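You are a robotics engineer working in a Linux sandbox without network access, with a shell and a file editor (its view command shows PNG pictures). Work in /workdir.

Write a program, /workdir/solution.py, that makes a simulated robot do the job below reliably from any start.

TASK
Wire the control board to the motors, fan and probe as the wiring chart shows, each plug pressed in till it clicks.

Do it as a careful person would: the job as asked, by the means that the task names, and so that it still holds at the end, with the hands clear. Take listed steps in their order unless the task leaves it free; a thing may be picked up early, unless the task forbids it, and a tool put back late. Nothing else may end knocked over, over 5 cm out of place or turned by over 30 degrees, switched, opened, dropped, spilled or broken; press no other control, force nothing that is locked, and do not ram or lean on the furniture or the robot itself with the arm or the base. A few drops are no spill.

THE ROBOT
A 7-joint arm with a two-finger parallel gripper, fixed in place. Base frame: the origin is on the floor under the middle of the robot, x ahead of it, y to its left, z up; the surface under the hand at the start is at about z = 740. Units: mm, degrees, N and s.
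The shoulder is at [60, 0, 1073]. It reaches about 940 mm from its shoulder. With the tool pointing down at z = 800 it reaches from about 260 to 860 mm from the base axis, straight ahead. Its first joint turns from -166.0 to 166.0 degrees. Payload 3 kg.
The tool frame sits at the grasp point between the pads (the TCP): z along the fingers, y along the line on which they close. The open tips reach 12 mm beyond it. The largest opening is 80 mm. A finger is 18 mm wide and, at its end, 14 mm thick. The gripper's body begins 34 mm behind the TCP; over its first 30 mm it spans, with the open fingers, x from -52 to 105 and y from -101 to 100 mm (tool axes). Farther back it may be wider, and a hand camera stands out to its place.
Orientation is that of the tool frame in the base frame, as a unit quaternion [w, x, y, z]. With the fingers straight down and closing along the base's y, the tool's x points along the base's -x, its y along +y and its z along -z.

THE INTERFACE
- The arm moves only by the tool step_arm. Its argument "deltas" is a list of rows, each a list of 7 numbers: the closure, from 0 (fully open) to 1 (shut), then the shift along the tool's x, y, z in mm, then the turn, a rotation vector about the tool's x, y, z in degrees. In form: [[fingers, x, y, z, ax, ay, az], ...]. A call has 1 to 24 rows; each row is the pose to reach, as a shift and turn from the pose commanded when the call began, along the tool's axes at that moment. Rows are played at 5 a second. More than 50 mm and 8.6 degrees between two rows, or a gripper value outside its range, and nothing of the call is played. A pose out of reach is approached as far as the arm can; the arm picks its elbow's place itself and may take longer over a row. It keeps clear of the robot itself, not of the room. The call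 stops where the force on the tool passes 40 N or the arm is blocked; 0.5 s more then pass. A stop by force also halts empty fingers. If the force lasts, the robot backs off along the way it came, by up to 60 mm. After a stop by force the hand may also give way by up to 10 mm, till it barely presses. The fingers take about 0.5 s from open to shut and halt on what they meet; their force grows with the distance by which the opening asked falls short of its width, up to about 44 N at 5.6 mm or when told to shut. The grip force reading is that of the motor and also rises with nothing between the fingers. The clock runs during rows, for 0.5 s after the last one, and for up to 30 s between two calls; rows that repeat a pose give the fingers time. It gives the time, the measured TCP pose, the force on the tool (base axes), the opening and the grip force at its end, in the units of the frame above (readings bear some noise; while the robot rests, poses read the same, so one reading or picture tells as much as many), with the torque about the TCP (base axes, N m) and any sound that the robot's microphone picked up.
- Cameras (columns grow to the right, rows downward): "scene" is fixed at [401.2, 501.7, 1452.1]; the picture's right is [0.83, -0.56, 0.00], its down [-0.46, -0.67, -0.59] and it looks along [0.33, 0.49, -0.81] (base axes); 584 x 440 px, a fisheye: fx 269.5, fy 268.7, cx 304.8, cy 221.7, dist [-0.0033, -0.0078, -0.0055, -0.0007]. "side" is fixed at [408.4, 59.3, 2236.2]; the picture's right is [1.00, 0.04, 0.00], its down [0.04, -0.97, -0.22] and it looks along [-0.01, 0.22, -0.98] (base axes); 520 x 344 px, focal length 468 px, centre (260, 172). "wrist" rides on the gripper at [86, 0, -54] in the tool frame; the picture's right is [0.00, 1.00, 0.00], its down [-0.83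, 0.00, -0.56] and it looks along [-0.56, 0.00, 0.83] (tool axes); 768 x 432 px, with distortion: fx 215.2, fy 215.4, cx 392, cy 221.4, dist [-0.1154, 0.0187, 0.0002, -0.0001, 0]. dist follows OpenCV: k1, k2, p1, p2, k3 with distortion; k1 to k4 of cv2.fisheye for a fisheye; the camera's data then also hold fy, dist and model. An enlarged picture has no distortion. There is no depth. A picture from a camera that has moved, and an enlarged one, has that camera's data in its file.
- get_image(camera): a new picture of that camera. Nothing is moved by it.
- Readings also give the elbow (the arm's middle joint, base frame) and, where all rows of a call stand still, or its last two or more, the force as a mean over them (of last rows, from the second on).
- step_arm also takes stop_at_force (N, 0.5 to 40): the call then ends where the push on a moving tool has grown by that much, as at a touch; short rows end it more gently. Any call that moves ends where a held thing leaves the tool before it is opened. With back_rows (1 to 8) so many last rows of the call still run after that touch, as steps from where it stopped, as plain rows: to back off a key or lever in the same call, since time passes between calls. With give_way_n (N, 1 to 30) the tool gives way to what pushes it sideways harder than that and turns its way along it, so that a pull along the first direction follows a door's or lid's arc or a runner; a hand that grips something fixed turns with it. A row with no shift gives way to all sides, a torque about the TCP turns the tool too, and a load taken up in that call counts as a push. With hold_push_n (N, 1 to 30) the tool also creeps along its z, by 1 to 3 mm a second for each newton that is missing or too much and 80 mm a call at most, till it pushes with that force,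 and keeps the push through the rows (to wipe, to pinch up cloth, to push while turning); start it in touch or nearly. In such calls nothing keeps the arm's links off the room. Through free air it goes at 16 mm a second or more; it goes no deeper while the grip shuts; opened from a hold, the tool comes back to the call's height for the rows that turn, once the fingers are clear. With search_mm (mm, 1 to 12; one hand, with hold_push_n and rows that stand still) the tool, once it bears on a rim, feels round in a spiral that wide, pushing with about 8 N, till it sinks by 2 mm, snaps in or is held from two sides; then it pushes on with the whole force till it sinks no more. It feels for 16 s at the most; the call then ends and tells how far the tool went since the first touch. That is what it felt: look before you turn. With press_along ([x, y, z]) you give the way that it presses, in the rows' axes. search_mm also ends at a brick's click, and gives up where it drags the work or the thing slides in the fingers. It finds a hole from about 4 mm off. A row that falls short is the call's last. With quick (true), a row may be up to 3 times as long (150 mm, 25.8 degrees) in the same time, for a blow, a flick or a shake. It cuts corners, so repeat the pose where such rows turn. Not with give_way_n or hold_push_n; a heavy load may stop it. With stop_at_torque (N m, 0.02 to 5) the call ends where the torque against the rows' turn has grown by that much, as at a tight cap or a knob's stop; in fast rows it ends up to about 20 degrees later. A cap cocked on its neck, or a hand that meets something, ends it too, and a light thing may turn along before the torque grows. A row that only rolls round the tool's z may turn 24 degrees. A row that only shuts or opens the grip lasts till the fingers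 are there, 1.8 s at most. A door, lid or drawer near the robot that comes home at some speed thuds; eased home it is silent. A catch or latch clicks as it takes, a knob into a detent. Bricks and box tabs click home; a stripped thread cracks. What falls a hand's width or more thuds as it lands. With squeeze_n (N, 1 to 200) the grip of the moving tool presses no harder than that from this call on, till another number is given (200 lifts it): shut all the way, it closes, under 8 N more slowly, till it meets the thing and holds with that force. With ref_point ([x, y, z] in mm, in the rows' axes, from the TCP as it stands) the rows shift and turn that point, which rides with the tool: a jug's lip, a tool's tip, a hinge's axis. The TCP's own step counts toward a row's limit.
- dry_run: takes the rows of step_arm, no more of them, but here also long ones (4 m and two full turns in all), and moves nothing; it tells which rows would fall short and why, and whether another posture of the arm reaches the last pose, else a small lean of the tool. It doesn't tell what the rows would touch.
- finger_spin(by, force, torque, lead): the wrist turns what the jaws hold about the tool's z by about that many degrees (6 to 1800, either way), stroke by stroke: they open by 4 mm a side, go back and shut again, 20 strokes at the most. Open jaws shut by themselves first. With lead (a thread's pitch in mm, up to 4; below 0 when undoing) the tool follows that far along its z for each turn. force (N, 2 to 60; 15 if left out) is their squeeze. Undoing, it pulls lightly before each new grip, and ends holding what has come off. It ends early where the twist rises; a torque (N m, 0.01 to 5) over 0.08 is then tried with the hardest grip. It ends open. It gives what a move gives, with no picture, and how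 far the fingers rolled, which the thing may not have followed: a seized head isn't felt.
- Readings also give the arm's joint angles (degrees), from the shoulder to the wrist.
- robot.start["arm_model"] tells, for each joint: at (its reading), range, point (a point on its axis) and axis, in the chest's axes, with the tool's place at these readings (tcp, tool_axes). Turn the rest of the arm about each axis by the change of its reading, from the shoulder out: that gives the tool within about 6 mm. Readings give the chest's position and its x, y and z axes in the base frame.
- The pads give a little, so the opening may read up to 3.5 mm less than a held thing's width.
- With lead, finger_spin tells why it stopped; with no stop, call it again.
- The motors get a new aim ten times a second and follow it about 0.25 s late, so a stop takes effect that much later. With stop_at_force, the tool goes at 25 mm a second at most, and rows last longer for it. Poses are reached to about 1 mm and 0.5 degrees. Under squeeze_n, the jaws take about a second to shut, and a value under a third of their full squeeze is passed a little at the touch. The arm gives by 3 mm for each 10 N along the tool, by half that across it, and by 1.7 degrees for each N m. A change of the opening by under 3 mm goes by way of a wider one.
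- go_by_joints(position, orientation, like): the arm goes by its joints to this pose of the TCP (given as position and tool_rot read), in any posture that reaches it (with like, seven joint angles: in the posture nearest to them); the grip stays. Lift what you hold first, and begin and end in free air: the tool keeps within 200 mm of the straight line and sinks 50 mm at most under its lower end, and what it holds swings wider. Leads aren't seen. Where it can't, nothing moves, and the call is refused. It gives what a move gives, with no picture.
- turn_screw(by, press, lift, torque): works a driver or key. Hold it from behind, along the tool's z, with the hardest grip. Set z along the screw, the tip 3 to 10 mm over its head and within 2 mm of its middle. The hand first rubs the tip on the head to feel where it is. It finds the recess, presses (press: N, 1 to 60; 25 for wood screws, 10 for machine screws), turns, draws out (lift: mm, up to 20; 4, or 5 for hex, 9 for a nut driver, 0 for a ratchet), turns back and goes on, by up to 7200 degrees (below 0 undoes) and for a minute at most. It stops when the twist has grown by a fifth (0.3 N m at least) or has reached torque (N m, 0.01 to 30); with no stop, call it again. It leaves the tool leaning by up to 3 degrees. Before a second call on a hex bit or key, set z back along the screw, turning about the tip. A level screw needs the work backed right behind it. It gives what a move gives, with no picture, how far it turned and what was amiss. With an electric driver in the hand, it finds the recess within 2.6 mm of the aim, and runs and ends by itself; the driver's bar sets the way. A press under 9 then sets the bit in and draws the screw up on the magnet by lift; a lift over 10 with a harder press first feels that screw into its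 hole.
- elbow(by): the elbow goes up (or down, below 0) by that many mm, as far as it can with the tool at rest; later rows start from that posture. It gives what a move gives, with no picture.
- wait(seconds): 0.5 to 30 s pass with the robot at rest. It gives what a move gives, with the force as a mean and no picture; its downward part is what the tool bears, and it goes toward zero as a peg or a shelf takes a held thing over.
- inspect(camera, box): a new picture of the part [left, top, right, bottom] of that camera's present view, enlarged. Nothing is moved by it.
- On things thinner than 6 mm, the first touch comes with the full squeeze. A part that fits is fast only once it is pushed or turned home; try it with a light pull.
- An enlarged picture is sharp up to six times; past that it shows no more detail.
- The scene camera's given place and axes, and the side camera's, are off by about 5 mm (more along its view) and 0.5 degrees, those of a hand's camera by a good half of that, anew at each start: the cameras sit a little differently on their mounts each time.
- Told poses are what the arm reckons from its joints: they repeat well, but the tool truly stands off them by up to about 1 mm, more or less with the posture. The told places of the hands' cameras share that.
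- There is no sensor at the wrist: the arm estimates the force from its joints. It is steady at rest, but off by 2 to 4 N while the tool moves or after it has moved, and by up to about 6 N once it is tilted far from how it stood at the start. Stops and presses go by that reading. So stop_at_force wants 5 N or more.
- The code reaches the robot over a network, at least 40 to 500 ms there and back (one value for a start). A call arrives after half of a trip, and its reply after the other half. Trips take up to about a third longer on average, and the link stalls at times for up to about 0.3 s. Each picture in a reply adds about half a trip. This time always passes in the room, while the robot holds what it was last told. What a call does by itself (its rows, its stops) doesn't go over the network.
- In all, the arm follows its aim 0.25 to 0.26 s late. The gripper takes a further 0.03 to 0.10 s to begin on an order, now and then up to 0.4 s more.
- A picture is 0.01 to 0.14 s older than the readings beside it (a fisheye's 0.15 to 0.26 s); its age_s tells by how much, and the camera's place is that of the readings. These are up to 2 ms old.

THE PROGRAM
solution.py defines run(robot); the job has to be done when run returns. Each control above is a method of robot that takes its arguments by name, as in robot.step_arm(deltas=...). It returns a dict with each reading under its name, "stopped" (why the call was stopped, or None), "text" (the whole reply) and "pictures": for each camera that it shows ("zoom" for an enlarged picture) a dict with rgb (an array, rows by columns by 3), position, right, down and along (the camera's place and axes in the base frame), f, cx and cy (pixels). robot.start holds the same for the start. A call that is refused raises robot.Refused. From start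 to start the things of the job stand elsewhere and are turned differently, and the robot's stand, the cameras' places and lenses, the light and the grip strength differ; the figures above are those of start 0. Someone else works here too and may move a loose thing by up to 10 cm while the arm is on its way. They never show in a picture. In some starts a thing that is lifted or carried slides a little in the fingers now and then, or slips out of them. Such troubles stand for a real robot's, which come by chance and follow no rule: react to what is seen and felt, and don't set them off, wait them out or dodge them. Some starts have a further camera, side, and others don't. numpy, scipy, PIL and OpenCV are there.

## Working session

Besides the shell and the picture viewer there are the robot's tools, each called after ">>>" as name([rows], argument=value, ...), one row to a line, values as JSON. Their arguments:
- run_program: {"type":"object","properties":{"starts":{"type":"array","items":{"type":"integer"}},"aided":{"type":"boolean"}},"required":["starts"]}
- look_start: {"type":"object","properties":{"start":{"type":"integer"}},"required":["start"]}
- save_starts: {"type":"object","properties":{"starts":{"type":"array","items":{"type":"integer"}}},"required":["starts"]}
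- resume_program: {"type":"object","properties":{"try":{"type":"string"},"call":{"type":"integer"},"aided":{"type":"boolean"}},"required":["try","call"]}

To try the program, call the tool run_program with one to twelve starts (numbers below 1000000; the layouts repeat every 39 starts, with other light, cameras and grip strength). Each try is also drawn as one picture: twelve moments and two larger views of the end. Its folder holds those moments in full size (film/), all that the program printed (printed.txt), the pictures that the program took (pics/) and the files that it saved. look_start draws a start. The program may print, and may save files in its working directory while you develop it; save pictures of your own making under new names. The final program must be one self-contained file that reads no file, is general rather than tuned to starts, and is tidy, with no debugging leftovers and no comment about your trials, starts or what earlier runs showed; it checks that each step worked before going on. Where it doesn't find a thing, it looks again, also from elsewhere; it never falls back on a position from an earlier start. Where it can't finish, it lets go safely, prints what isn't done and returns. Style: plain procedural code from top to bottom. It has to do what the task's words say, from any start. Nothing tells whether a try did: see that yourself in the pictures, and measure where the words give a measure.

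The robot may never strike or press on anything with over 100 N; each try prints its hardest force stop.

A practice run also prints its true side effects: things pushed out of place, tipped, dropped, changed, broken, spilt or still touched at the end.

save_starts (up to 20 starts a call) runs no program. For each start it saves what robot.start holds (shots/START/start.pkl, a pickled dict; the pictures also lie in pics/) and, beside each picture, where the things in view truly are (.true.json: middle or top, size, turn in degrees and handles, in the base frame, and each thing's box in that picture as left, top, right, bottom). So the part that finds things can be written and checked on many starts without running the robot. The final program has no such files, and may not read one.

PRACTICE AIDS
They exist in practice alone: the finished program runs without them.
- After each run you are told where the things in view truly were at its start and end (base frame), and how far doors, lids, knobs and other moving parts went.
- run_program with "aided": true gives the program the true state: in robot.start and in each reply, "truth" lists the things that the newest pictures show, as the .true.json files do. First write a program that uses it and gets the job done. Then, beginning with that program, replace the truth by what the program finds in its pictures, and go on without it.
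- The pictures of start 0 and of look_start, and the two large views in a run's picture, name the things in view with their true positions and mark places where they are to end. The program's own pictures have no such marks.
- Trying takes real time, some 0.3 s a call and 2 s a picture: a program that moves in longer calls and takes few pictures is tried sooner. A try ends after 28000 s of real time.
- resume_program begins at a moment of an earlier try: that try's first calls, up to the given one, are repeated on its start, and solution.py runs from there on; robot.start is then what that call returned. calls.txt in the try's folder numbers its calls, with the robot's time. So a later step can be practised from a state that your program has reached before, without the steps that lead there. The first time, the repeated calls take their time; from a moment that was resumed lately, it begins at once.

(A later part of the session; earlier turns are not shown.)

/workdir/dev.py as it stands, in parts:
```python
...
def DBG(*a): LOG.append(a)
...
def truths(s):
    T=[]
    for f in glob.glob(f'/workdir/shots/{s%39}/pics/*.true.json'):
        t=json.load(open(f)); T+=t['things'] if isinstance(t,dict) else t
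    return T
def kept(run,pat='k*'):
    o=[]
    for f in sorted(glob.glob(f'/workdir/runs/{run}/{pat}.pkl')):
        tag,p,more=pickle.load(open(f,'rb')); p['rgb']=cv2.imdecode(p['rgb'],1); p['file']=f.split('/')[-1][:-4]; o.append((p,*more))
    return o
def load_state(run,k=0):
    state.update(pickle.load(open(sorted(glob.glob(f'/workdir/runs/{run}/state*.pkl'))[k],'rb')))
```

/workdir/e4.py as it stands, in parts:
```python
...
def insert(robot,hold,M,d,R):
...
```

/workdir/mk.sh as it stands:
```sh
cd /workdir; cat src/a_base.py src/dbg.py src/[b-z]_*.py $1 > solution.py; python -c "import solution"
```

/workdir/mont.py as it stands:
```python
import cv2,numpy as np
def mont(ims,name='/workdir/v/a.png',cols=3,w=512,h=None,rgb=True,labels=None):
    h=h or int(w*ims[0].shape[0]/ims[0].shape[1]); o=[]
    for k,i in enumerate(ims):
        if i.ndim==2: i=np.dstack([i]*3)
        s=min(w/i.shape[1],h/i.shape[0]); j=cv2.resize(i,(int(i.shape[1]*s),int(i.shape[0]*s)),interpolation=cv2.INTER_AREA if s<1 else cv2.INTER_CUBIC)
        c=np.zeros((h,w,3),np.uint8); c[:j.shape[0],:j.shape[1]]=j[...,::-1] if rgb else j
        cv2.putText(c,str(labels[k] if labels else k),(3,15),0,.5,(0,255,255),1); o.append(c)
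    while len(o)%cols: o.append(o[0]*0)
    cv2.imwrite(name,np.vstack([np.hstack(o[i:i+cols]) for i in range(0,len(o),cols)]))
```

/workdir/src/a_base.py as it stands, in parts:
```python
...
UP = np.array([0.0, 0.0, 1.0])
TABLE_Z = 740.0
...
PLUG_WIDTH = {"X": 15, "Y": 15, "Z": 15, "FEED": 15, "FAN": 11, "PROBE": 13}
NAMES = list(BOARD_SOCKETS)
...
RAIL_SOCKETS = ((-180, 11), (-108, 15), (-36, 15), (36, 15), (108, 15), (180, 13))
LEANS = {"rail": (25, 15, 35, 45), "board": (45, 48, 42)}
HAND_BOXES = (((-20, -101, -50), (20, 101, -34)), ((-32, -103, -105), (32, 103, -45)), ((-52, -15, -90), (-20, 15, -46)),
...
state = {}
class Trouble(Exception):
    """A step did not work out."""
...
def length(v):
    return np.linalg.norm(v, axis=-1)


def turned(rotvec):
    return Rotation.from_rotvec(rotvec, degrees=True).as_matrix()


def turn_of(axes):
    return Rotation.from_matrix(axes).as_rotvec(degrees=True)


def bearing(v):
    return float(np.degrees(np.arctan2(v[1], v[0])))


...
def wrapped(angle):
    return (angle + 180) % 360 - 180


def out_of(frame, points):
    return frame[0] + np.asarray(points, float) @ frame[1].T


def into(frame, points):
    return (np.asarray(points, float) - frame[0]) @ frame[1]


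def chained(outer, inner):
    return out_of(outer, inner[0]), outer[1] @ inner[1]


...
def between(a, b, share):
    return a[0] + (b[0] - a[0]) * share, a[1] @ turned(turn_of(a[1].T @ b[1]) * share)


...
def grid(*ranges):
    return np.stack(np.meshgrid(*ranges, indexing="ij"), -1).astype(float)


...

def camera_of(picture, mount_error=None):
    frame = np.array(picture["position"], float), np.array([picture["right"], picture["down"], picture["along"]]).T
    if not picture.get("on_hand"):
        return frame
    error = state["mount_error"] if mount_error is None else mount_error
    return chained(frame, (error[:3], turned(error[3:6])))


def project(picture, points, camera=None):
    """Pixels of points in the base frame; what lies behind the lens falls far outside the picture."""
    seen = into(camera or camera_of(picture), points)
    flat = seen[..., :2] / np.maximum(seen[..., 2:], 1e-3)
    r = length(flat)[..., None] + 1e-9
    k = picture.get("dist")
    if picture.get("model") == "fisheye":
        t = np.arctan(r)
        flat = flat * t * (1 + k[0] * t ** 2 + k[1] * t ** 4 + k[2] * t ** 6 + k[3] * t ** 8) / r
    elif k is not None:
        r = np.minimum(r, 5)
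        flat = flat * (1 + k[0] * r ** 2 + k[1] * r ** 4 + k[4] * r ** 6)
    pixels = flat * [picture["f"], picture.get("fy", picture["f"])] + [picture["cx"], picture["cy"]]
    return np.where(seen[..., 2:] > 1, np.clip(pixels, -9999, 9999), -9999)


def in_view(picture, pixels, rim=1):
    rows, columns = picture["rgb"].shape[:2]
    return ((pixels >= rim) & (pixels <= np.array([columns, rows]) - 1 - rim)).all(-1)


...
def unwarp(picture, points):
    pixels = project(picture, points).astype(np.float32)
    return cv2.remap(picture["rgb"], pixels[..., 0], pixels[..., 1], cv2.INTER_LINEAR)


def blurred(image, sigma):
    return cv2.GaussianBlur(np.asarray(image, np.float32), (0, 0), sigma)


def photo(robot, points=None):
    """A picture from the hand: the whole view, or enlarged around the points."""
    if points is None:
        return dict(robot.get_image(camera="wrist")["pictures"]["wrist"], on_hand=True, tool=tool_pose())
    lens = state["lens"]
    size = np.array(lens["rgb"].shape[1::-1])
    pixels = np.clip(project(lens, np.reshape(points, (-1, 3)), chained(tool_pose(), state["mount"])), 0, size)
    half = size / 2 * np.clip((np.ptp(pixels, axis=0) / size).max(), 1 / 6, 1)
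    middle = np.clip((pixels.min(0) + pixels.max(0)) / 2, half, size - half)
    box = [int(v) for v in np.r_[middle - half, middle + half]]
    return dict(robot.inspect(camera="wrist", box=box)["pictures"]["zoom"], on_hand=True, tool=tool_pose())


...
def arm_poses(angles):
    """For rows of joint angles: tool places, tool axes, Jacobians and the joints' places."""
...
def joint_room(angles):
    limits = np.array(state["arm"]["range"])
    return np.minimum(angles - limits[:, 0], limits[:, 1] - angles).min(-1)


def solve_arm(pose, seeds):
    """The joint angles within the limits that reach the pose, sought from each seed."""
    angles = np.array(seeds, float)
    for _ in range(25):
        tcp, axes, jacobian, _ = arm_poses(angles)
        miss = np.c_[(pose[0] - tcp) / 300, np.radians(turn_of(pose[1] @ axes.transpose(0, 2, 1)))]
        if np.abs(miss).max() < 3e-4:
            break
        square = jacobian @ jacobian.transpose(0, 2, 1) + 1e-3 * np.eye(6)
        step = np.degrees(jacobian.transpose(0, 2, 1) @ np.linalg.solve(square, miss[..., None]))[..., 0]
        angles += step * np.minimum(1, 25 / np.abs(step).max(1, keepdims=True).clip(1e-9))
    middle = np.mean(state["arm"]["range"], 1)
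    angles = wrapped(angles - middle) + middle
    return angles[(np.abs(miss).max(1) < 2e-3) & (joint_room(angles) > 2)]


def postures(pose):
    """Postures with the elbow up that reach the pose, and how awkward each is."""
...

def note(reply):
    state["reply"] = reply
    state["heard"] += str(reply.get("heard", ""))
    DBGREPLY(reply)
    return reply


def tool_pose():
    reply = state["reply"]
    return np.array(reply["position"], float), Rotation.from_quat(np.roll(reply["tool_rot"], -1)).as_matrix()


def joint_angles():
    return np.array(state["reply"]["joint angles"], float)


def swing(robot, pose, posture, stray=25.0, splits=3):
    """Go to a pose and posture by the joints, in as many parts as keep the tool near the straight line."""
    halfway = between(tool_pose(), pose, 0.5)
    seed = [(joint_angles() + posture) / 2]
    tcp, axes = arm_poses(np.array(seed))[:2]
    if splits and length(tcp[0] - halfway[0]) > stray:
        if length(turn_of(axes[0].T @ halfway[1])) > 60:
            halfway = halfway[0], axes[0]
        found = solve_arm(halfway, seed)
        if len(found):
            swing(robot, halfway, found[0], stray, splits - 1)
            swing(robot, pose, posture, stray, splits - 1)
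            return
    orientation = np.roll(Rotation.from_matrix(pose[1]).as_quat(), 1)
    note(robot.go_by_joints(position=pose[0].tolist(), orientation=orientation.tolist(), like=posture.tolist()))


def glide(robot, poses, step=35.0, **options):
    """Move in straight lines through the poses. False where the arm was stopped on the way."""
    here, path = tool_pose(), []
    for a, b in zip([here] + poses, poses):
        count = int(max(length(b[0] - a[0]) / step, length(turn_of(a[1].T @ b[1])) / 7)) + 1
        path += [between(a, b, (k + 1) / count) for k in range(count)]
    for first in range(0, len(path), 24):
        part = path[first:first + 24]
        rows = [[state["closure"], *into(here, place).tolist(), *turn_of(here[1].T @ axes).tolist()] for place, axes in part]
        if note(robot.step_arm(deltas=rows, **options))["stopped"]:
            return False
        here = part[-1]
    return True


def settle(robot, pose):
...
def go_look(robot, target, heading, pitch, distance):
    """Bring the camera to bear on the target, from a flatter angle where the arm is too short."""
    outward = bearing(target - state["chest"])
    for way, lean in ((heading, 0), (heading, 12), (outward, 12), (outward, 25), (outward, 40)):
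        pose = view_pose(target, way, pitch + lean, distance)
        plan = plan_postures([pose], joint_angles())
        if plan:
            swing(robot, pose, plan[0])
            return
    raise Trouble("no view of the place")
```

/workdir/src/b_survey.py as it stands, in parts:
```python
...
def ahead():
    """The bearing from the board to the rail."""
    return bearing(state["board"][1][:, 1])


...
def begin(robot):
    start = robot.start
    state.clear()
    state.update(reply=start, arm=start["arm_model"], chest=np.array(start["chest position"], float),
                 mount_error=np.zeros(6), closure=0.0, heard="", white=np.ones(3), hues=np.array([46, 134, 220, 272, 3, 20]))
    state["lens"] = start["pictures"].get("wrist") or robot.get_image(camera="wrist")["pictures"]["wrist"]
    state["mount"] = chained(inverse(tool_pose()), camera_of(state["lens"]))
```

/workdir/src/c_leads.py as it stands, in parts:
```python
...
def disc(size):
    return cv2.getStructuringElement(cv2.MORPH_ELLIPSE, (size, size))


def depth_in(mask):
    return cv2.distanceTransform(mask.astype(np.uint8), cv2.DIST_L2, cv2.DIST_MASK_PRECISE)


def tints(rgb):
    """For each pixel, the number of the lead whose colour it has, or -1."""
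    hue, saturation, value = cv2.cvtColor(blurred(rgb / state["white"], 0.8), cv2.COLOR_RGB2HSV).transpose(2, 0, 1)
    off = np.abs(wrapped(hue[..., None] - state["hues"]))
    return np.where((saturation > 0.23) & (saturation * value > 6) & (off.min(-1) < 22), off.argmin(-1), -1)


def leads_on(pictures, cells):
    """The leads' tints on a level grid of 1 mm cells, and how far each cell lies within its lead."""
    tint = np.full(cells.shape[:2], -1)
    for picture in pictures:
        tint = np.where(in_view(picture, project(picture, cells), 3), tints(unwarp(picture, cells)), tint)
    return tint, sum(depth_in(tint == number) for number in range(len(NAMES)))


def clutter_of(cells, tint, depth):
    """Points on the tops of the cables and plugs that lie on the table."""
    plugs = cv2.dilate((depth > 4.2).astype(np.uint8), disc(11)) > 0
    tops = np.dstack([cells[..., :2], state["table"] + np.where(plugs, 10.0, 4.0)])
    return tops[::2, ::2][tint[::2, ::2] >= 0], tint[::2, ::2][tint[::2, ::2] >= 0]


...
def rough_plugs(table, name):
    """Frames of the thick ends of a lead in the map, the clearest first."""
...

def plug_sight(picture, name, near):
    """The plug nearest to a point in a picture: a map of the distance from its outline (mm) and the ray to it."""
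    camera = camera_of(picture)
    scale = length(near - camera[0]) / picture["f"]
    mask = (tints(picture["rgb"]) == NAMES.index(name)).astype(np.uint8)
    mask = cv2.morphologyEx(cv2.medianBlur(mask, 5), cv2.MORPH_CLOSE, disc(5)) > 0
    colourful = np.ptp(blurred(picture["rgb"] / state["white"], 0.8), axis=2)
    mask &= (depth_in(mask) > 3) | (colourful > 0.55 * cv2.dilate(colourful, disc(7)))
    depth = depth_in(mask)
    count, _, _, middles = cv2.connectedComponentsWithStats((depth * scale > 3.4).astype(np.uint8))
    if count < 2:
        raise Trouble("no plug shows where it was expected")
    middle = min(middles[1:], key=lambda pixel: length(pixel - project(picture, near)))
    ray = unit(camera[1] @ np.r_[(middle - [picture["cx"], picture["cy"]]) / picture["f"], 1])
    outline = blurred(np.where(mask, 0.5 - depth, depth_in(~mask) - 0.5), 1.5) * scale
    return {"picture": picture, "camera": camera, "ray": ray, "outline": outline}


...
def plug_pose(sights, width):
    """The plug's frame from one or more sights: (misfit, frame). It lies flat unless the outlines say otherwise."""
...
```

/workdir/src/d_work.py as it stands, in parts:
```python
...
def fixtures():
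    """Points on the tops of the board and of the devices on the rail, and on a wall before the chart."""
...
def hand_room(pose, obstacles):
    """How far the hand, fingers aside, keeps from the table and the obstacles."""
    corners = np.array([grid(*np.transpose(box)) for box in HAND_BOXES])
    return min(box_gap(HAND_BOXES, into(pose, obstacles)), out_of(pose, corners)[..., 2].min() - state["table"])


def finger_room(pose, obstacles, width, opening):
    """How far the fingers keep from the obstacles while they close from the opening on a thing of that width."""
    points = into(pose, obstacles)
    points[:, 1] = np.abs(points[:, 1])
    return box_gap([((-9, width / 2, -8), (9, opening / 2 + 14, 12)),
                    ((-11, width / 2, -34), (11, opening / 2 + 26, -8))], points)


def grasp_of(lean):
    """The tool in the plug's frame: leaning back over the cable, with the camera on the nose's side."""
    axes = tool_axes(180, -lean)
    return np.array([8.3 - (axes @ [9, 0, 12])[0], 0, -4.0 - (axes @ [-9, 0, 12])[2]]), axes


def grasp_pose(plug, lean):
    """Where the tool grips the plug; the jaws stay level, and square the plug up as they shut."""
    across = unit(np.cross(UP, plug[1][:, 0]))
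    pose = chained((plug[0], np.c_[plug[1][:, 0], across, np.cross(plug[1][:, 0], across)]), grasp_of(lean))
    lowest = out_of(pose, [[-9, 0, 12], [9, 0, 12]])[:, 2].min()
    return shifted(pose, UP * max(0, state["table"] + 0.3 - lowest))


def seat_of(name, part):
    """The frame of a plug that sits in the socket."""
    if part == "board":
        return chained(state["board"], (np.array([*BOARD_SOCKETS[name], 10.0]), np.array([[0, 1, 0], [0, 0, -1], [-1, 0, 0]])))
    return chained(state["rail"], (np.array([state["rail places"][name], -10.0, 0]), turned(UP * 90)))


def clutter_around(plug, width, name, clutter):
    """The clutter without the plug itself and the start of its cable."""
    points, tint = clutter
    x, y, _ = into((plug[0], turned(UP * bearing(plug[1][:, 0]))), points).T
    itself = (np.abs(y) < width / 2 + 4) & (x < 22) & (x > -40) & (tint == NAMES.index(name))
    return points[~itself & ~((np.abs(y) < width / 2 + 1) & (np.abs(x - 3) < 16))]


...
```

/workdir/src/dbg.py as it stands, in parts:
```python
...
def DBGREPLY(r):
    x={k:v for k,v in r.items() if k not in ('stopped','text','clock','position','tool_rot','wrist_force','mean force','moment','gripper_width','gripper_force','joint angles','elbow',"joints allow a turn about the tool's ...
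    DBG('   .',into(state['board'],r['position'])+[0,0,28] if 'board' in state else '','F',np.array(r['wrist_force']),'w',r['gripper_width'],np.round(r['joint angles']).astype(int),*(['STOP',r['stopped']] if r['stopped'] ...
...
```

```bash
cd /workdir && cat >> dev.py <<'E'
def zooms(run):
    "call number -> picture, from the run's own pics"
    calls=[int(l.split()[0]) for l in open(f'/workdir/runs/{run}/calls.txt') if l.split()[-1] in ('inspect',)]
    fs=sorted(glob.glob(f'/workdir/runs/{run}/pics/*_zoom.png'),key=lambda f:int(f.split('/')[-1].split('_')[0]))
    return dict(zip(calls[-len(fs):],fs))
def loadpic(f): return dict(json.load(open(f[:-3]+'json')),rgb=cv2.imread(f)[...,::-1].copy(),on_hand=True)
E
python - <<'E'
exec(open('dev.py').read())
ims=[]
for run,c in (('009_start13',122),('009_start5',132),('009_start5',372)):
    load_state(run); Z=zooms(run); P=[loadpic(Z[c-1]),loadpic(Z[c])]
    board=state['board']; level=state['table']+5-board[0][2]
    cells=out_of(board,grid(np.arange(-540,541),np.arange(-190,190),[level])[:,:,0])
    im=np.max([unwarp(p,cells) for p in P],0); ims.append(np.ascontiguousarray(im.transpose(1,0,2)[::-1]))
    tint,depth=leads_on(P,cells); table=dict(cells=cells,tint=tint,depth=depth); cl=clutter_of(cells,tint,depth)
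    for plug in rough_plugs(table,'X'):
        for lean in (45,48):
            pose=grasp_pose(plug,lean); o=clutter_around(plug,15,'X',cl)
            print(run,into(board,plug[0]),lean,hand_room(pose,fixtures()),hand_room(pose,o),finger_room(pose,o,15,19),[postures(p)[1].min(initial=99) for p in (pose,chained(seat_of('X','board'),grasp_of(lean)))])
mont(ims,cols=1,w=1081)
E
```

```text
009_start13 [-38.63 124.4  -23.2 ] 45 1.9484755494563188 7.638183155565777 2.902833834240479 [np.float64(1.167662996590332), np.float64(2.541995820006781)]
009_start13 [-38.63 124.4  -23.2 ] 48 0.0 3.9626731080264523 2.617880035258216 [np.float64(1.9922221281838308), np.float64(1.5478373807033723)]
009_start13 [-208.67  -65.69  -23.2 ] 45 11.606601717796707 7.6078575603780605 0.0 [np.float64(0.10309846605649717), np.float64(2.541995820006781)]
009_start13 [-208.67  -65.69  -23.2 ] 48 7.854347673284337 3.8585919457239353 0.0 [np.float64(0.09879918281115235), np.float64(1.5478373807033723)]
009_start13 [-87.21  -0.62 -23.2 ] 45 0.0 11.60660171779864 0.0 [np.float64(0.07952307255331241), np.float64(2.541995820006781)]
009_start13 [-87.21  -0.62 -23.2 ] 48 0.0 7.85434767328627 0.0 [np.float64(0.08325329115066214), np.float64(1.5478373807033723)]
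009_start13 [-56.87  28.25 -23.2 ] 45 0.0 11.606601717798412 0.0 [np.float64(0.09388486966086095), np.float64(2.541995820006781)]
009_start13 [-56.87  28.25 -23.2 ] 48 0.0 7.854347673286043 0.0 [np.float64(0.09990405622900693), np.float64(1.5478373807033723)]
009_start5 [-38.8  123.84 -23.11] 45 0.0 11.606601717795115 0.0 [np.float64(0.11872304753115419), np.float64(14.458032011147532)]
009_start5 [-38.8  123.84 -23.11] 48 0.0 7.854347673282746 0.0 [np.float64(0.12962613481327095), np.float64(2.8630187476253264)]
009_start5 [-199.39  -36.47  -23.11] 45 11.6066017178008 1.6778419897268761 0.0 [np.float64(0.20150883302338382), np.float64(14.458032011147532)]
009_start5 [-199.39  -36.47  -23.11] 48 7.85434767328843 0.0 0.0 [np.float64(0.19421337151897455), np.float64(2.8630187476253264)]
009_start5 [-90.53 -15.49 -23.11] 45 0.0 11.606601717799094 0.0 [np.float64(0.2867362228862581), np.float64(14.458032011147532)]
009_start5 [-90.53 -15.49 -23.11] 48 0.0 7.854347673286725 0.0 [np.float64(0.3011264932872489), np.float64(2.8630187476253264)]
009_start5 [-37.61  34.61 -23.11] 45 0.0 1.6074587304397803 0.0 [np.float64(0.9353727004802673), np.float64(14.458032011147532)]
009_start5 [-37.61  34.61 -23.11] 48 0.0 0.0 0.0 [np.float64(1.1351360052329553), np.float64(2.8630187476253264)]
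009_start5 [-38.52 124.03 -23.11] 45 0.0 2.397657910048818 0.0 [np.float64(0.08939852942894022), np.float64(14.458032011147532)]
009_start5 [-38.52 124.03 -23.11] 48 0.0 1.0349122212720587 0.0 [np.float64(0.09370439281310365), np.float64(2.8630187476253264)]
009_start5 [-198.45  -36.6   -23.11] 45 11.606601717800686 7.606634599837621 20.515033002360852 [np.float64(0.20129152616384804), np.float64(14.458032011147532)]
009_start5 [-198.45  -36.6   -23.11] 48 7.854347673288316 3.8543530474452083 20.370623315782638 [np.float64(0.19390683055425226), np.float64(2.8630187476253264)]
009_start5 [-92.59 -16.39 -23.11] 45 0.0 8.769162420944395 0.0 [np.float64(3.772350878961853), np.float64(14.458032011147532)]
009_start5 [-92.59 -16.39 -23.11] 48 0.0 6.448672604078544 0.0 [np.float64(7.256198652149082), np.float64(2.8630187476253264)]
009_start5 [-37.85  33.78 -23.11] 45 0.0 1.6075231920986135 0.0 [np.float64(23.087559046388108), np.float64(14.458032011147532)]
009_start5 [-37.85  33.78 -23.11] 48 0.0 0.0 0.0 [np.float64(99.0), np.float64(2.8630187476253264)]
```

View /workdir/v/a.png

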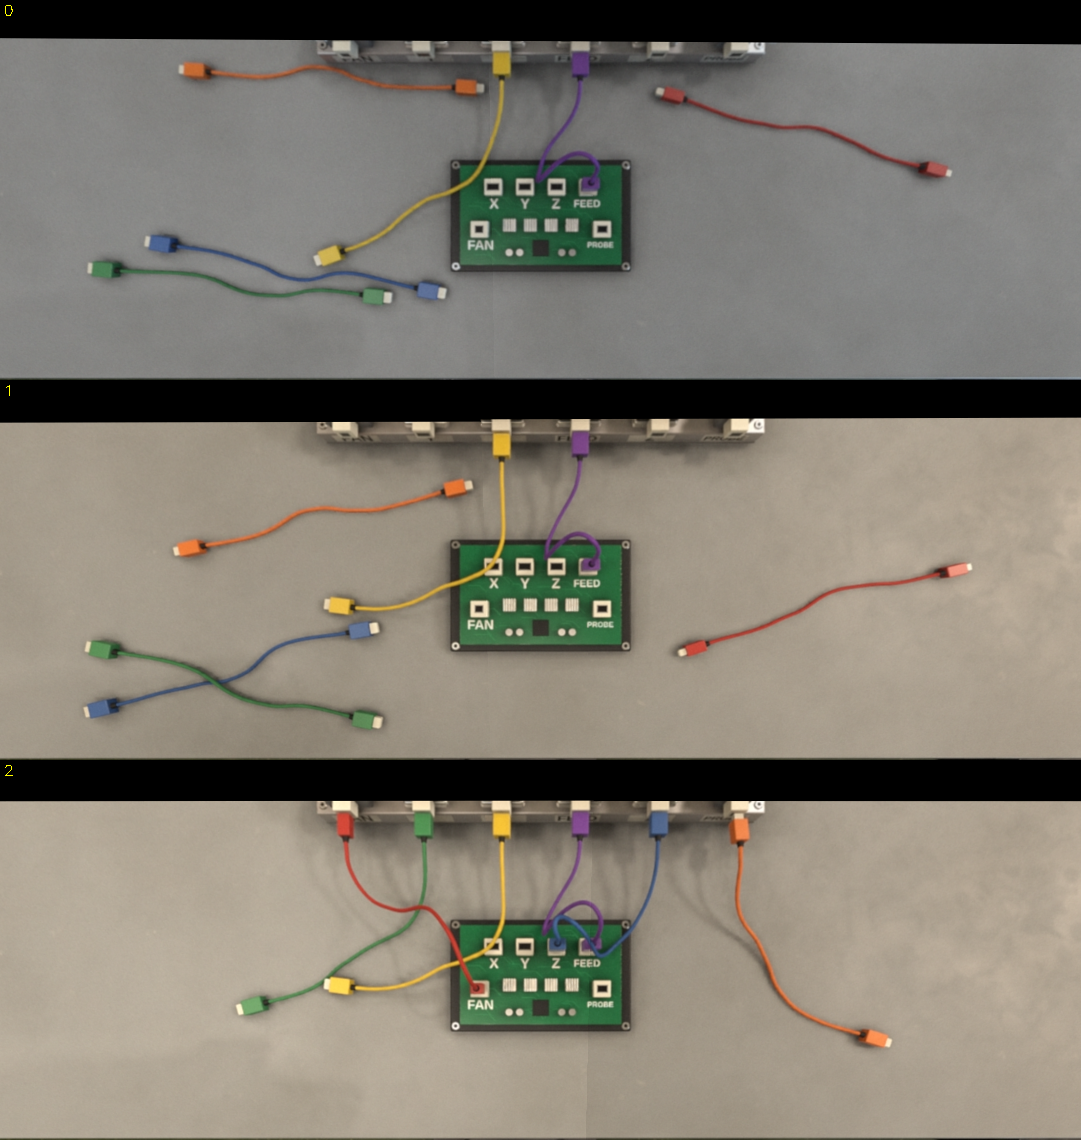

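```bash
cd /workdir && cat >> dev.py <<'E'
PAL=np.array([[255,255,0],[0,255,0],[0,90,255],[200,0,255],[255,0,0],[255,140,0],[0,0,0]],np.uint8)
def topv(im): return np.ascontiguousarray(im.swapaxes(0,1)[::-1])
E
python - <<'E'
exec(open('dev.py').read())
ims=[]
for run,c in (('009_start13',122),('009_start5',132),('009_start29',None),('009_start2',86)):
    load_state(run,1); Z=zooms(run)
    if c is None: c=int([l for l in open(f'runs/{run}/dbg.txt') if 'PICK' in l][0].split()[0][1:])
    P=[loadpic(Z[c-1]),loadpic(Z[c])]
    board=state['board']; level=state['table']+5-board[0][2]
    cells=out_of(board,grid(np.arange(-540,541),np.arange(-190,190),[level])[:,:,0])
    im=np.max([unwarp(p,cells) for p in P],0)
    tint,depth=leads_on(P,cells); ims.append(topv(np.where(tint[...,None]>=0,PAL[tint],im//2))[40:])
    hsv=cv2.cvtColor(blurred(im/state['white'],.8),cv2.COLOR_RGB2HSV)
    print(run,state['white'],np.median(hsv[...,2]),[np.median(hsv[(tint==k)&(depth>4)&(np.abs(into(board,cells)[...,0])>100)],0) for k in range(6)])
mont(ims,cols=1,w=1000)
B=pickle.load(open('boards.pkl','rb')); print(type(B),B[0])
E
```

```text
009_start13 [1.   1.   0.99] 129.15475 [array([ 46.77,   0.59, 203.92], dtype=float32), array([132.03,   0.39, 126.58], dtype=float32), array([220.61,   0.49, 148.16], dtype=float32), array([nan, nan, nan], dtype=float32), array([  2.37,   0.55, 147.17], dtype=float32), array([ 22.41,   0.73, 191.57], dtype=float32)]
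009_start5 [1.09 1.01 0.91] 148.69891 [array([ 47.7 ,   0.64, 219.46], dtype=float32), array([132.9 ,   0.39, 138.49], dtype=float32), array([219.8 ,   0.48, 158.06], dtype=float32), array([nan, nan, nan], dtype=float32), array([  4.02,   0.63, 185.57], dtype=float32), array([ 22.94,   0.7 , 219.15], dtype=float32)]
009_start29 [1.08 1.01 0.91] 133.41016 [array([ 47.16,   0.71, 199.54], dtype=float32), array([131.55,   0.36, 155.4 ], dtype=float32), array([221.09,   0.47, 179.38], dtype=float32), array([273.  ,   0.52, 148.08], dtype=float32), array([  3.04,   0.66, 152.68], dtype=float32), array([ 23.57,   0.68, 221.3 ], dtype=float32)]
009_start2 [1.03 1.01 0.96] 138.4898 [array([ 46.26,   0.69, 195.34], dtype=float32), array([134.41,   0.44, 134.63], dtype=float32), array([217.86,   0.59, 155.08], dtype=float32), array([nan, nan, nan], dtype=float32), array([  3.58,   0.66, 144.68], dtype=float32), array([ 23.51,   0.74, 208.26], dtype=float32)]
<class 'dict'> (array([530.34, 439.09, 768.  ]), array([[ 0.71,  0.71,  0.  ],
       [-0.71,  0.71,  0.  ],
       [ 0.  ,  0.  ,  1.  ]]), array([   0. ,    0.1, 1073. ]))
numpy/_core/fromnumeric.py:3860: RuntimeWarning: Mean of empty slice.
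  return _methods._mean(a, axis=axis, dtype=dtype,
numpy/_core/_methods.py:136: RuntimeWarning: invalid value encountered in divide
  ret = um.true_divide(
```

View /workdir/v/a.png

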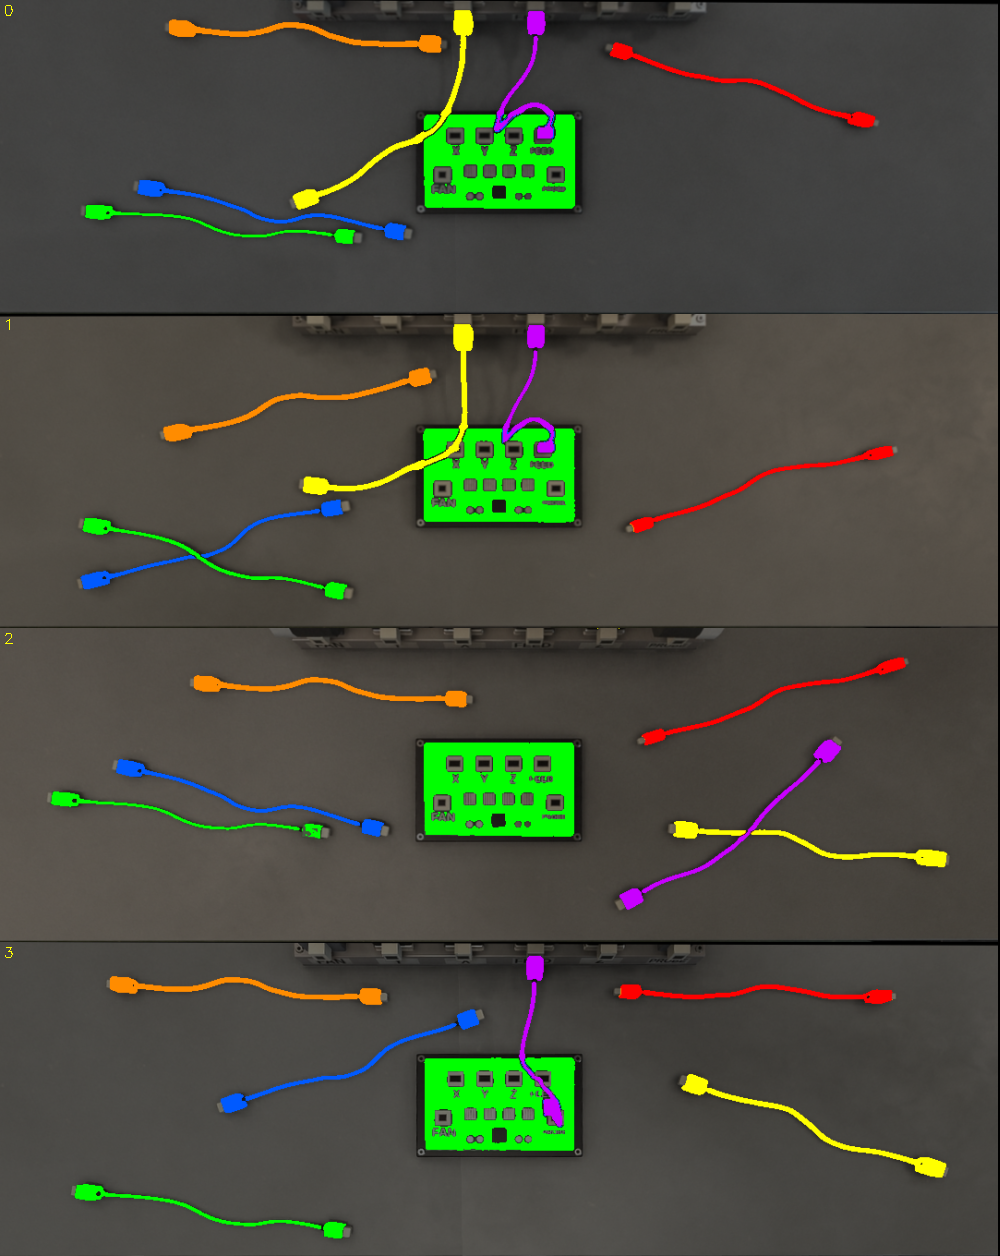

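```bash
cd /workdir && cat > solution.py <<'E'
import numpy as np
from scipy.spatial.transform import Rotation
def run(robot):
    r=robot.start
    R=Rotation.from_quat(np.roll(r['tool_rot'],-1)).as_matrix()
    way=np.array([np.cos(np.radians(44.87)),np.sin(np.radians(44.87)),0]); p0=np.array(r['position'])
    def show(r): print(r['clock'],round((r['position']-p0)@way,2),round(way@r['wrist_force'],1),r.get('heard'),r['stopped'],r.get('the tool went since the first touch'))
    for k in range(2):
        show(robot.step_arm(deltas=[[1,0,0,0,0,0,0]]*6,hold_push_n=18,search_mm=4,press_along=(R.T@way).tolist()))
        if k: break
        for k in range(9): show(robot.step_arm(deltas=[[1,*(R.T@way*-1.3).tolist(),0,0,0]]))
    show(robot.step_arm(deltas=[[1,0,0,0,0,0,0]]*8,hold_push_n=24,press_along=(R.T@way).tolist()))
    show(robot.step_arm(deltas=[[1-22/80,0,0,0,0,0,0]]*2))
E
```

```text
(no output)
```

>>> resume_program(try="009_start2", call=40)

```text
start 2: the program ran to its end; ended at 79 s after 13 calls; force stops 0; side effects: none; picture: runs/011_start2/film.png
truly, at the start (base frame, mm): yellow lead middle [602.0, 165.0, 742.0]; yellow plug middle [542.0, 290.0, 745.0], turned 26.0 degrees; yellow plug middle [662.0, 40.0, 745.0], turned -154.0 degrees; green lead middle [75.0, 559.0, 742.0]; green plug middle [-5.0, 672.0, 745.0], turned 36.0 degrees; green plug middle [159.0, 449.0, 745.0], turned -144.0 degrees; blue lead middle [297.0, 566.0, 742.0]; blue plug middle [173.0, 628.0, 745.0], turned 65.0 degrees; blue plug middle [424.0, 509.0, 745.0], turned -115.0 degrees; purple lead middle [480.0, 175.0, 742.0]; purple plug middle [365.0, 253.0, 745.0], turned 56.0 degrees; purple plug middle [595.0, 98.0, 745.0], turned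 -124.0 degrees; red lead middle [660.0, 312.0, 742.0]; red plug middle [563.0, 410.0, 745.0], turned 44.0 degrees; red plug middle [755.0, 211.0, 745.0], turned -136.0 degrees; orange lead middle [275.0, 705.0, 742.0]
truly, at the end (base frame, mm): yellow lead middle [602.0, 165.0, 742.0]; yellow plug middle [542.0, 290.0, 745.0], turned 26.0 degrees; yellow plug middle [662.0, 40.0, 745.0], turned -154.0 degrees; green lead middle [75.0, 559.0, 742.0]; green plug middle [-5.0, 672.0, 745.0], turned 36.0 degrees; green plug middle [159.0, 449.0, 745.0], turned -144.0 degrees; blue lead middle [297.0, 566.0, 742.0]; blue plug middle [173.0, 628.0, 745.0], turned 65.0 degrees; blue plug middle [424.0, 509.0, 745.0], turned -115.0 degrees; purple lead middle [452.0, 374.0, 759.0]; purple plug middle [439.0, 238.0, 745.0], turned -179.0 degrees; purple plug middle [503.0, 495.0, 777.0], turned -45.0 degrees; red lead middle [660.0, 312.0, 742.0]; red plug middle [563.0, 410.0, 745.0], turned 44.0 degrees; red plug middle [755.0, 211.0, 745.0], turned -136.0 degrees; orange lead middle [275.0, 705.0, 742.0]
62.2 10.46 -3.0 snap stopped in row 6: it sank and bears again, or is held from two sides; the commanded pose is now the measured one [4.2, 3.8, 0.6]
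63.1 10.46 1.6 None None None
64.1 10.32 4.4 None None None
65.0 9.69 6.3 None None None
65.9 7.99 7.8 None None None
66.8 5.59 4.5 None None None
67.7 2.97 1.6 pop None None
68.6 1.98 2.0 None None None
69.5 0.35 1.7 None None None
70.4 -0.78 1.3 None None None
75.1 10.68 -1.7 snap stopped in row 6: it sank and bears again, or is held from two sides; the commanded pose is now the measured one [3.9, 4.0, 0.5]
77.5 11.03 -23.2 None None None
79.2 11.74 -0.7 None None None
```

```bash
cd /workdir && cp -r src src_009 && python - <<'E'
import re
s=open('src/a_base.py').read()
a=s.index('def camera_of('); b=s.index('def project(')
s=s[:a]+'''def camera_of(picture, mount_error=None):
    """The camera's frame; the hand camera's is reckoned from the tool, with its calibration."""
    axes = np.array([picture["right"], picture["down"], picture["along"]]).T
    if "tool" not in picture:
        return np.array(picture["position"], float), axes
    error = state["mount_error"] if mount_error is None else mount_error
    return chained((picture["tool"][0], axes), (state["mount"][0] @ state["mount"][1] + error[:3], turned(error[3:6])))


'''+s[b:]
s=s.replace('on_hand=True, ','')
a=s.index('def solve_arm('); b=s.index('def note(')
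s=s[:a]+'''def solve_arm(pose, seeds, slack=0):
    """Joint angles that reach the pose, sought from each seed: within the limits, the elbow up and in front."""
    angles = np.array(seeds, float)
    for _ in range(20):
        tcp, axes, jacobian, places = arm_poses(angles)
        miss = np.c_[(pose[0] - tcp) / 300, np.radians(turn_of(pose[1] @ axes.transpose(0, 2, 1)))]
        if np.abs(miss).max() < 3e-4:
            break
        square = jacobian @ jacobian.transpose(0, 2, 1) + 1e-3 * np.eye(6)
        step = np.degrees(jacobian.transpose(0, 2, 1) @ np.linalg.solve(square, miss[..., None]))[..., 0]
        angles += step * np.minimum(1, 25 / np.abs(step).max(1, keepdims=True).clip(1e-9))
    middle = np.mean(state["arm"]["range"], 1)
    angles = wrapped(angles - middle) + middle
    elbow = places[:, 3] + 3 * slack
    upright = (elbow[:, 2] > TABLE_Z + 280) & (elbow[:, 0] > -70) & (np.abs(angles[:, 2]) < 95) & (angles[:, 3] > 30)
    return angles[(np.abs(miss).max(1) < 2e-3) & (joint_room(angles) > 3 - slack) & upright]


def postures(pose):
    """Postures that reach the pose, and how awkward each is."""
    azimuth, chance = bearing(pose[0] - state["chest"]), np.random.default_rng(0)
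    angles = solve_arm(pose, chance.uniform([azimuth - 90, 10, -70, 50, -160, -10, -200],
                                            [azimuth + 90, 80, 70, 150, 160, 100, 110], (70, 7)), 20)
    if len(angles):
        angles = solve_arm(pose, chance.choice(angles, 200) + chance.normal(0, 14, (200, 7)))
    if not len(angles):
        return angles, np.zeros(0)
    _, _, jacobian, places = arm_poses(angles)
    freedom = np.linalg.svd(jacobian, compute_uv=False)[:, -1]
    behind = np.maximum(0, 100 - places[:, 3, 0])
    return angles, (12 / joint_room(angles)) ** 2 + (0.08 / freedom) ** 2 + (angles[:, 2] / 70) ** 2 + (behind / 90) ** 2


def plan_postures(poses):
    """The smoothest run of postures from here through the poses, as (cost, postures)."""
    layers, links, total = [joint_angles()[None]], [], np.zeros(1)
    for before, pose in zip([tool_pose()] + poses, poses):
        angles, cost = postures(pose)
        if not len(angles):
            return np.inf, None
        usual = 18 + 0.12 * length(pose[0] - before[0]) + 0.3 * length(turn_of(before[1].T @ pose[1]))
        ways = total[:, None] + (((angles - layers[-1][:, None]) / (usual if links else 120)) ** 2).sum(2)
        layers.append(angles)
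        links.append(ways.argmin(0))
        total = ways.min(0) + cost
    chosen = [total.argmin()]
    for link in links[:0:-1]:
        chosen.insert(0, link[chosen[0]])
    return total.min(), [layer[k] for layer, k in zip(layers[1:], chosen)]


'''+s[b:]
s=s.replace('''        plan = plan_postures([pose], joint_angles())
''','''        plan = plan_postures([pose])[1]
''')
open('src/a_base.py','w').write(s)
E
cat >> dev.py <<'E'
RP={"FAN": -180, "Y": -108, "X": -36, "FEED": 36, "Z": 108, "PROBE": 180}
def layout(k):
    load_state('009_start2',1); B=pickle.load(open('/workdir/boards.pkl','rb'))[k]
    st=pickle.load(open(f'/workdir/shots/{k}/start.pkl','rb'))
    state.update(board=(B[0],B[1]),chest=B[2],arm=st['arm_model'],reply=st,table=740.)
    state['rail']=(out_of(state['board'],[0,120,8]),B[1])
E
cat > t2.py <<'E'
exec(open('dev.py').read())
A=[]
for k in range(39):
    layout(k); P=np.array([t['middle'] for t in truths(k) if 'plug' in t['name']]); L=into(state['board'],P)
    A.append((k,bearing(state['board'][0]),length(state['board'][0][:2]),ahead()-bearing(state['board'][0]-[60,0,0]),min(map(bearing,P)),max(map(bearing,P)),length(P[:,:2]).max(),L[:,1].min(),np.abs(L[L[:,1]<-80,0]).min(initial=999)))
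A=np.array(A); print(A[np.argsort(A[:,1])].round().astype(int))
E
python t2.py
```

```text
Traceback (most recent call last):
  File "/workdir/t2.py", line 4, in <module>
    layout(k); P=np.array([t['middle'] for t in truths(k) if 'plug' in t['name']]); L=into(state['board'],P)
                           ~^^^^^^^^^^
KeyError: 'middle'
```

```bash
cd /workdir && python - <<'E'
exec(open('dev.py').read())
print([t for t in truths(0) if 'plug' in t['name']][0])
E
```

```text
{'name': 'yellow plug', 'centre': [620.0, 235.0, 745.0], 'size': [15.0, 10.0, 27.0], 'yaw': 67.0, 'tilt': 90, 'foot_top_z': [740.0, 750.0]}
```

```bash
cd /workdir && sed -i "s/t\['middle'\]/t['centre']/" t2.py && python t2.py
```

```text
[[   5   -9  493   10  -50   47  691 -152   84]
 [  38    9  546  -10  -33   53  665 -145   82]
 [  20    9  543  -10  -38   51  720 -136  148]
 [   7   32  507    9   -3   84  868 -108  148]
 [  33   34  650    7    1   75  893 -161   66]
 [  30   35  642    7   -3   74  859 -144   29]
 [  35   35  656    7    5   74  938 -170   43]
 [  18   35  649    7   -4   77  882 -128  439]
 [  14   36  479    4    4   88  753 -107   92]
 [  13   37  545    4    0   84  760 -105  112]
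 [  31   37  541    3    2   85  776 -148  102]
 [  26   38  616    4    8   81  850 -133   27]
 [  32   38  645    3    2   75  813 -153  107]
 [   9   39  644    3    5   78  932 -140  109]
 [  36   39  644    3    8   70  850 -157   20]
 [  28   39  596    2   -2   78  900 -149  135]
 [   0   40  689    2    8   79  891 -139  154]
 [  27   42  587   -1    3   87  813 -153   52]
 [  24   42  534   -2   -2   90  775 -139  200]
 [  15   43  595   -2    2   88  794 -136  137]
 [  22   43  539   -2    0   82  779 -117  116]
 [  21   43  585   -2    8   88  825 -120  188]
 [  12   43  539   -3    3   87  763 -148   49]
 [  23   43  592   -2   -2   88  780 -164   67]
 [   3   43  543   -3    4   89  766 -132   48]
 [   8   43  539   -3    6   84  743 -129   71]
 [   1   44  640   -3    5   81  804 -148   26]
 [  34   47  543   -7    4   83  764 -151   68]
 [  11   47  545   -7    5   90  653 -161   42]
 [   6   48  541   -8    1   90  708 -142  211]
 [  19   48  593   -7    2   91  772 -158  143]
 [  16   48  585   -8   10   91  840 -135   91]
 [  25   48  638   -7    5   88  821 -161   98]
 [   2   48  596   -8    3   90  784 -165  112]
 [  17   48  628   -8   16   82  820 -102   72]
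 [  29   48  682   -7    8   82  895 -135  152]
 [  10   49  546   -9   -1   90  722 -163   92]
 [   4   49  545   -9    4   87  696 -147   58]
 [  37   49  531   -9    1   91  754 -150  138]]
```

```bash
cd /workdir && python - <<'E'
s=open('src/c_leads.py').read()
a=s.index('def tints('); b=s.index('def plug_sight(')
s=s[:a]+'''def tints(rgb, blur=5):
    """For each pixel, the number of the lead whose colour it has, or -1. Outlines lie where the colour has halved."""
    hue, saturation, value = cv2.cvtColor(blurred(rgb / state["white"], 0.8), cv2.COLOR_RGB2HSV).transpose(2, 0, 1)
    off, colourful = np.abs(wrapped(hue[..., None] - state["hues"])), saturation * value
    glossy = (colourful > 22) & (np.abs(hue - 40) > 30)
    mask = ((saturation > 0.23) | glossy) & (colourful > 6) & (off.min(-1) < 22)
    mask &= (depth_in(mask) > blur // 2) & (colourful > 20) | (colourful > 0.5 * cv2.dilate(colourful, disc(blur)))
    return np.where(mask, off.argmin(-1), -1)


def overview(robot, variant=0):
    """A map of the leads around the board in 1 mm cells, seen from above; each variant looks from another place."""
    board = state["board"]
    level = state["table"] + 5 - board[0][2]
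    x, y = ((0, -30), (110, -70), (-110, 0))[variant % 3]
    go_look(robot, out_of(board, [x, y, level]), ahead(), -24, 400)
    pictures = [photo(robot, out_of(board, grid([-20 * side, 520 * side], [-180, 130], [level]))) for side in (-1, 1)]
    cells = out_of(board, grid(np.arange(-580, 581), np.arange(-220, 190), [level])[:, :, 0])
    colours = unwarp(pictures[0], cells)
    colours = np.where(in_view(pictures[1], project(pictures[1], cells), 3)[..., None], unwarp(pictures[1], cells), colours)
    bare = np.median(colours[180:-180:4, 90:320:4], (0, 1))
    state["white"] = bare / bare.mean()
    tint = tints(colours)
    x, y, _ = into(board, cells).transpose(2, 0, 1)
    tint[((np.abs(x) < 84) & (y > -88) & (y < 28)) | ((np.abs(x) < 225) & (y > 108))] = -1
    depth = sum(depth_in(tint == number) for number in range(len(NAMES)))
    plugs = cv2.dilate((depth > 4).astype(np.uint8), disc(11)) > 0
    cells[..., 2] = state["table"] + np.where(plugs, 10.0, 4.0)
    return {"points": cells[tint >= 0], "tint": tint[tint >= 0], "depth": depth[tint >= 0], "pictures": pictures}


def rough_plugs(table, name):
    """Frames of the thick ends of a lead in the map, the clearest first."""
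    mine = table["tint"] == NAMES.index(name)
    points, depth = table["points"][mine] * [1, 1, 0] + UP * (state["table"] + 5), table["depth"][mine]
    left, plugs = depth.copy(), []
    while len(plugs) < 3 and left.max(initial=0) > 4:
        middle = points[(length(points - points[left.argmax()]) < 16) & (depth > 3.2)].mean(0)
        distance = length(points - middle)
        cable = points[(distance > 17) & (distance < 38)]
        if len(cable) > 15 and length(middle - cable.mean(0)) > 12:
            plugs.append((middle, turned(UP * bearing(middle - cable.mean(0)))))
        left[distance < 25] = 0
    return plugs


'''+s[b:]
s=s.replace('''    mask = (tints(picture["rgb"]) == NAMES.index(name)).astype(np.uint8)
    mask = cv2.morphologyEx(cv2.medianBlur(mask, 5), cv2.MORPH_CLOSE, disc(5)) > 0
    colourful = np.ptp(blurred(picture["rgb"] / state["white"], 0.8), axis=2)
    mask &= (depth_in(mask) > 3) | (colourful > 0.55 * cv2.dilate(colourful, disc(7)))
''','''    mask = (tints(picture["rgb"], 7) == NAMES.index(name)).astype(np.uint8)
    mask = cv2.medianBlur(cv2.morphologyEx(mask, cv2.MORPH_CLOSE, disc(5)), 5) > 0
''')
open('src/c_leads.py','w').write(s)
s=open('src/a_base.py').read()
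s=s.replace('"board": (45, 48, 42)','"board": (45, 48, 51)')
a=s.index('def swing('); b=s.index('def glide(')
s=s[:a]+'''def swing(robot, pose, posture, stray=25.0, splits=3):
    """Go to a pose and posture by the joints, in as many parts as keep the tool near the straight line."""
    halfway = between(tool_pose(), pose, 0.5)
    seed = [(joint_angles() + posture) / 2]
    tcp, axes = arm_poses(np.array(seed))[:2]
    if splits and length(tcp[0] - halfway[0]) > stray:
        if length(turn_of(axes[0].T @ halfway[1])) > 60:
            halfway = halfway[0], axes[0]
        for found in solve_arm(halfway, seed):
            swing(robot, halfway, found, stray, splits - 1)
            swing(robot, pose, posture, stray, splits - 1)
            return
    orientation = np.roll(Rotation.from_matrix(pose[1]).as_quat(), 1)
    try:
        note(robot.go_by_joints(position=pose[0].tolist(), orientation=orientation.tolist(), like=posture.tolist()))
    except robot.Refused:
        DBG("REFUSED", np.round(posture))
        glide(robot, [pose])
    if length(tool_pose()[0] - pose[0]) > 15:
        raise Trouble("the arm was stopped on its way")


def follow(robot, poses, later=(), stray=25.0):
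    """Swing through the poses, in postures that suit the later ones too."""
    plan = plan_postures([*poses, *later])[1]
    if not plan:
        raise Trouble("a place is out of reach")
    for pose, posture in zip(poses, plan):
        swing(robot, pose, posture, stray)


'''+s[b:]
s=s.replace('''    DBGREPLY(reply)
''','''    DBGREPLY(reply)
    if state["held width"] and abs(reply["gripper_width"] - state["held width"]) > 1.5:
        state["held width"] = None
        raise Trouble("the plug slipped from the fingers")
''')
open('src/a_base.py','w').write(s)
s=open('src/b_survey.py').read()
s=s.replace('''    state["lens"] = start''','''    state.update({"held width": None, "plugged": set()})
    state["lens"] = start''')
open('src/b_survey.py','w').write(s)
E
cat > t3.py <<'E'
exec(open('dev.py').read())
for run in ('009_start2','009_start5','009_start29','009_start13'):
    load_state(run,1)
    L=kept(run,'k*look'); H=kept(run,'k*hold'); o=[]
    # recalibrate the mount shift as the old calibration used told camera places
    for a,b in zip(L[::2],L[1::2]):
        if a[1]!=b[1]: break
        try:
            S=[plug_sight(p,n,pl[0]) for p,n,pl in (a,b)]; m,pl=plug_pose(S,PLUG_WIDTH[a[1]]); o.append((round(m,2),round(float(pl[0][2]-state['table']),1)))
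        except Trouble as e: o.append(str(e))
    print(run,o)
E
python t3.py
```

```text
009_start2 [(0.15, 4.9), (0.44, 5.5), (0.16, 3.1), (0.17, 3.9), (0.12, 5.7), (0.21, 5.4), (0.1, 4.1), (0.25, 3.8), (0.15, 4.9), (0.23, 4.1), (0.21, 4.9), (0.36, 4.8)]
009_start5 [(0.09, 5.0), (0.17, 5.1), (0.18, 6.1), (0.11, 4.5), (0.14, 5.7), (0.17, 5.6), (0.12, 5.6), (0.25, 5.0), (0.14, 5.2), (0.24, 5.6)]
009_start29 [(0.09, 4.1), (0.21, 5.1), (0.21, 4.5), (0.12, 5.0), (0.12, 5.6), (0.25, 4.0), (0.18, 3.0), (0.36, 4.0), (0.14, 5.9), (0.43, 4.1)]
009_start13 [(0.13, 3.6), (0.15, 4.6), (0.12, 4.9), (0.15, 4.3), (0.17, 2.5)]
```

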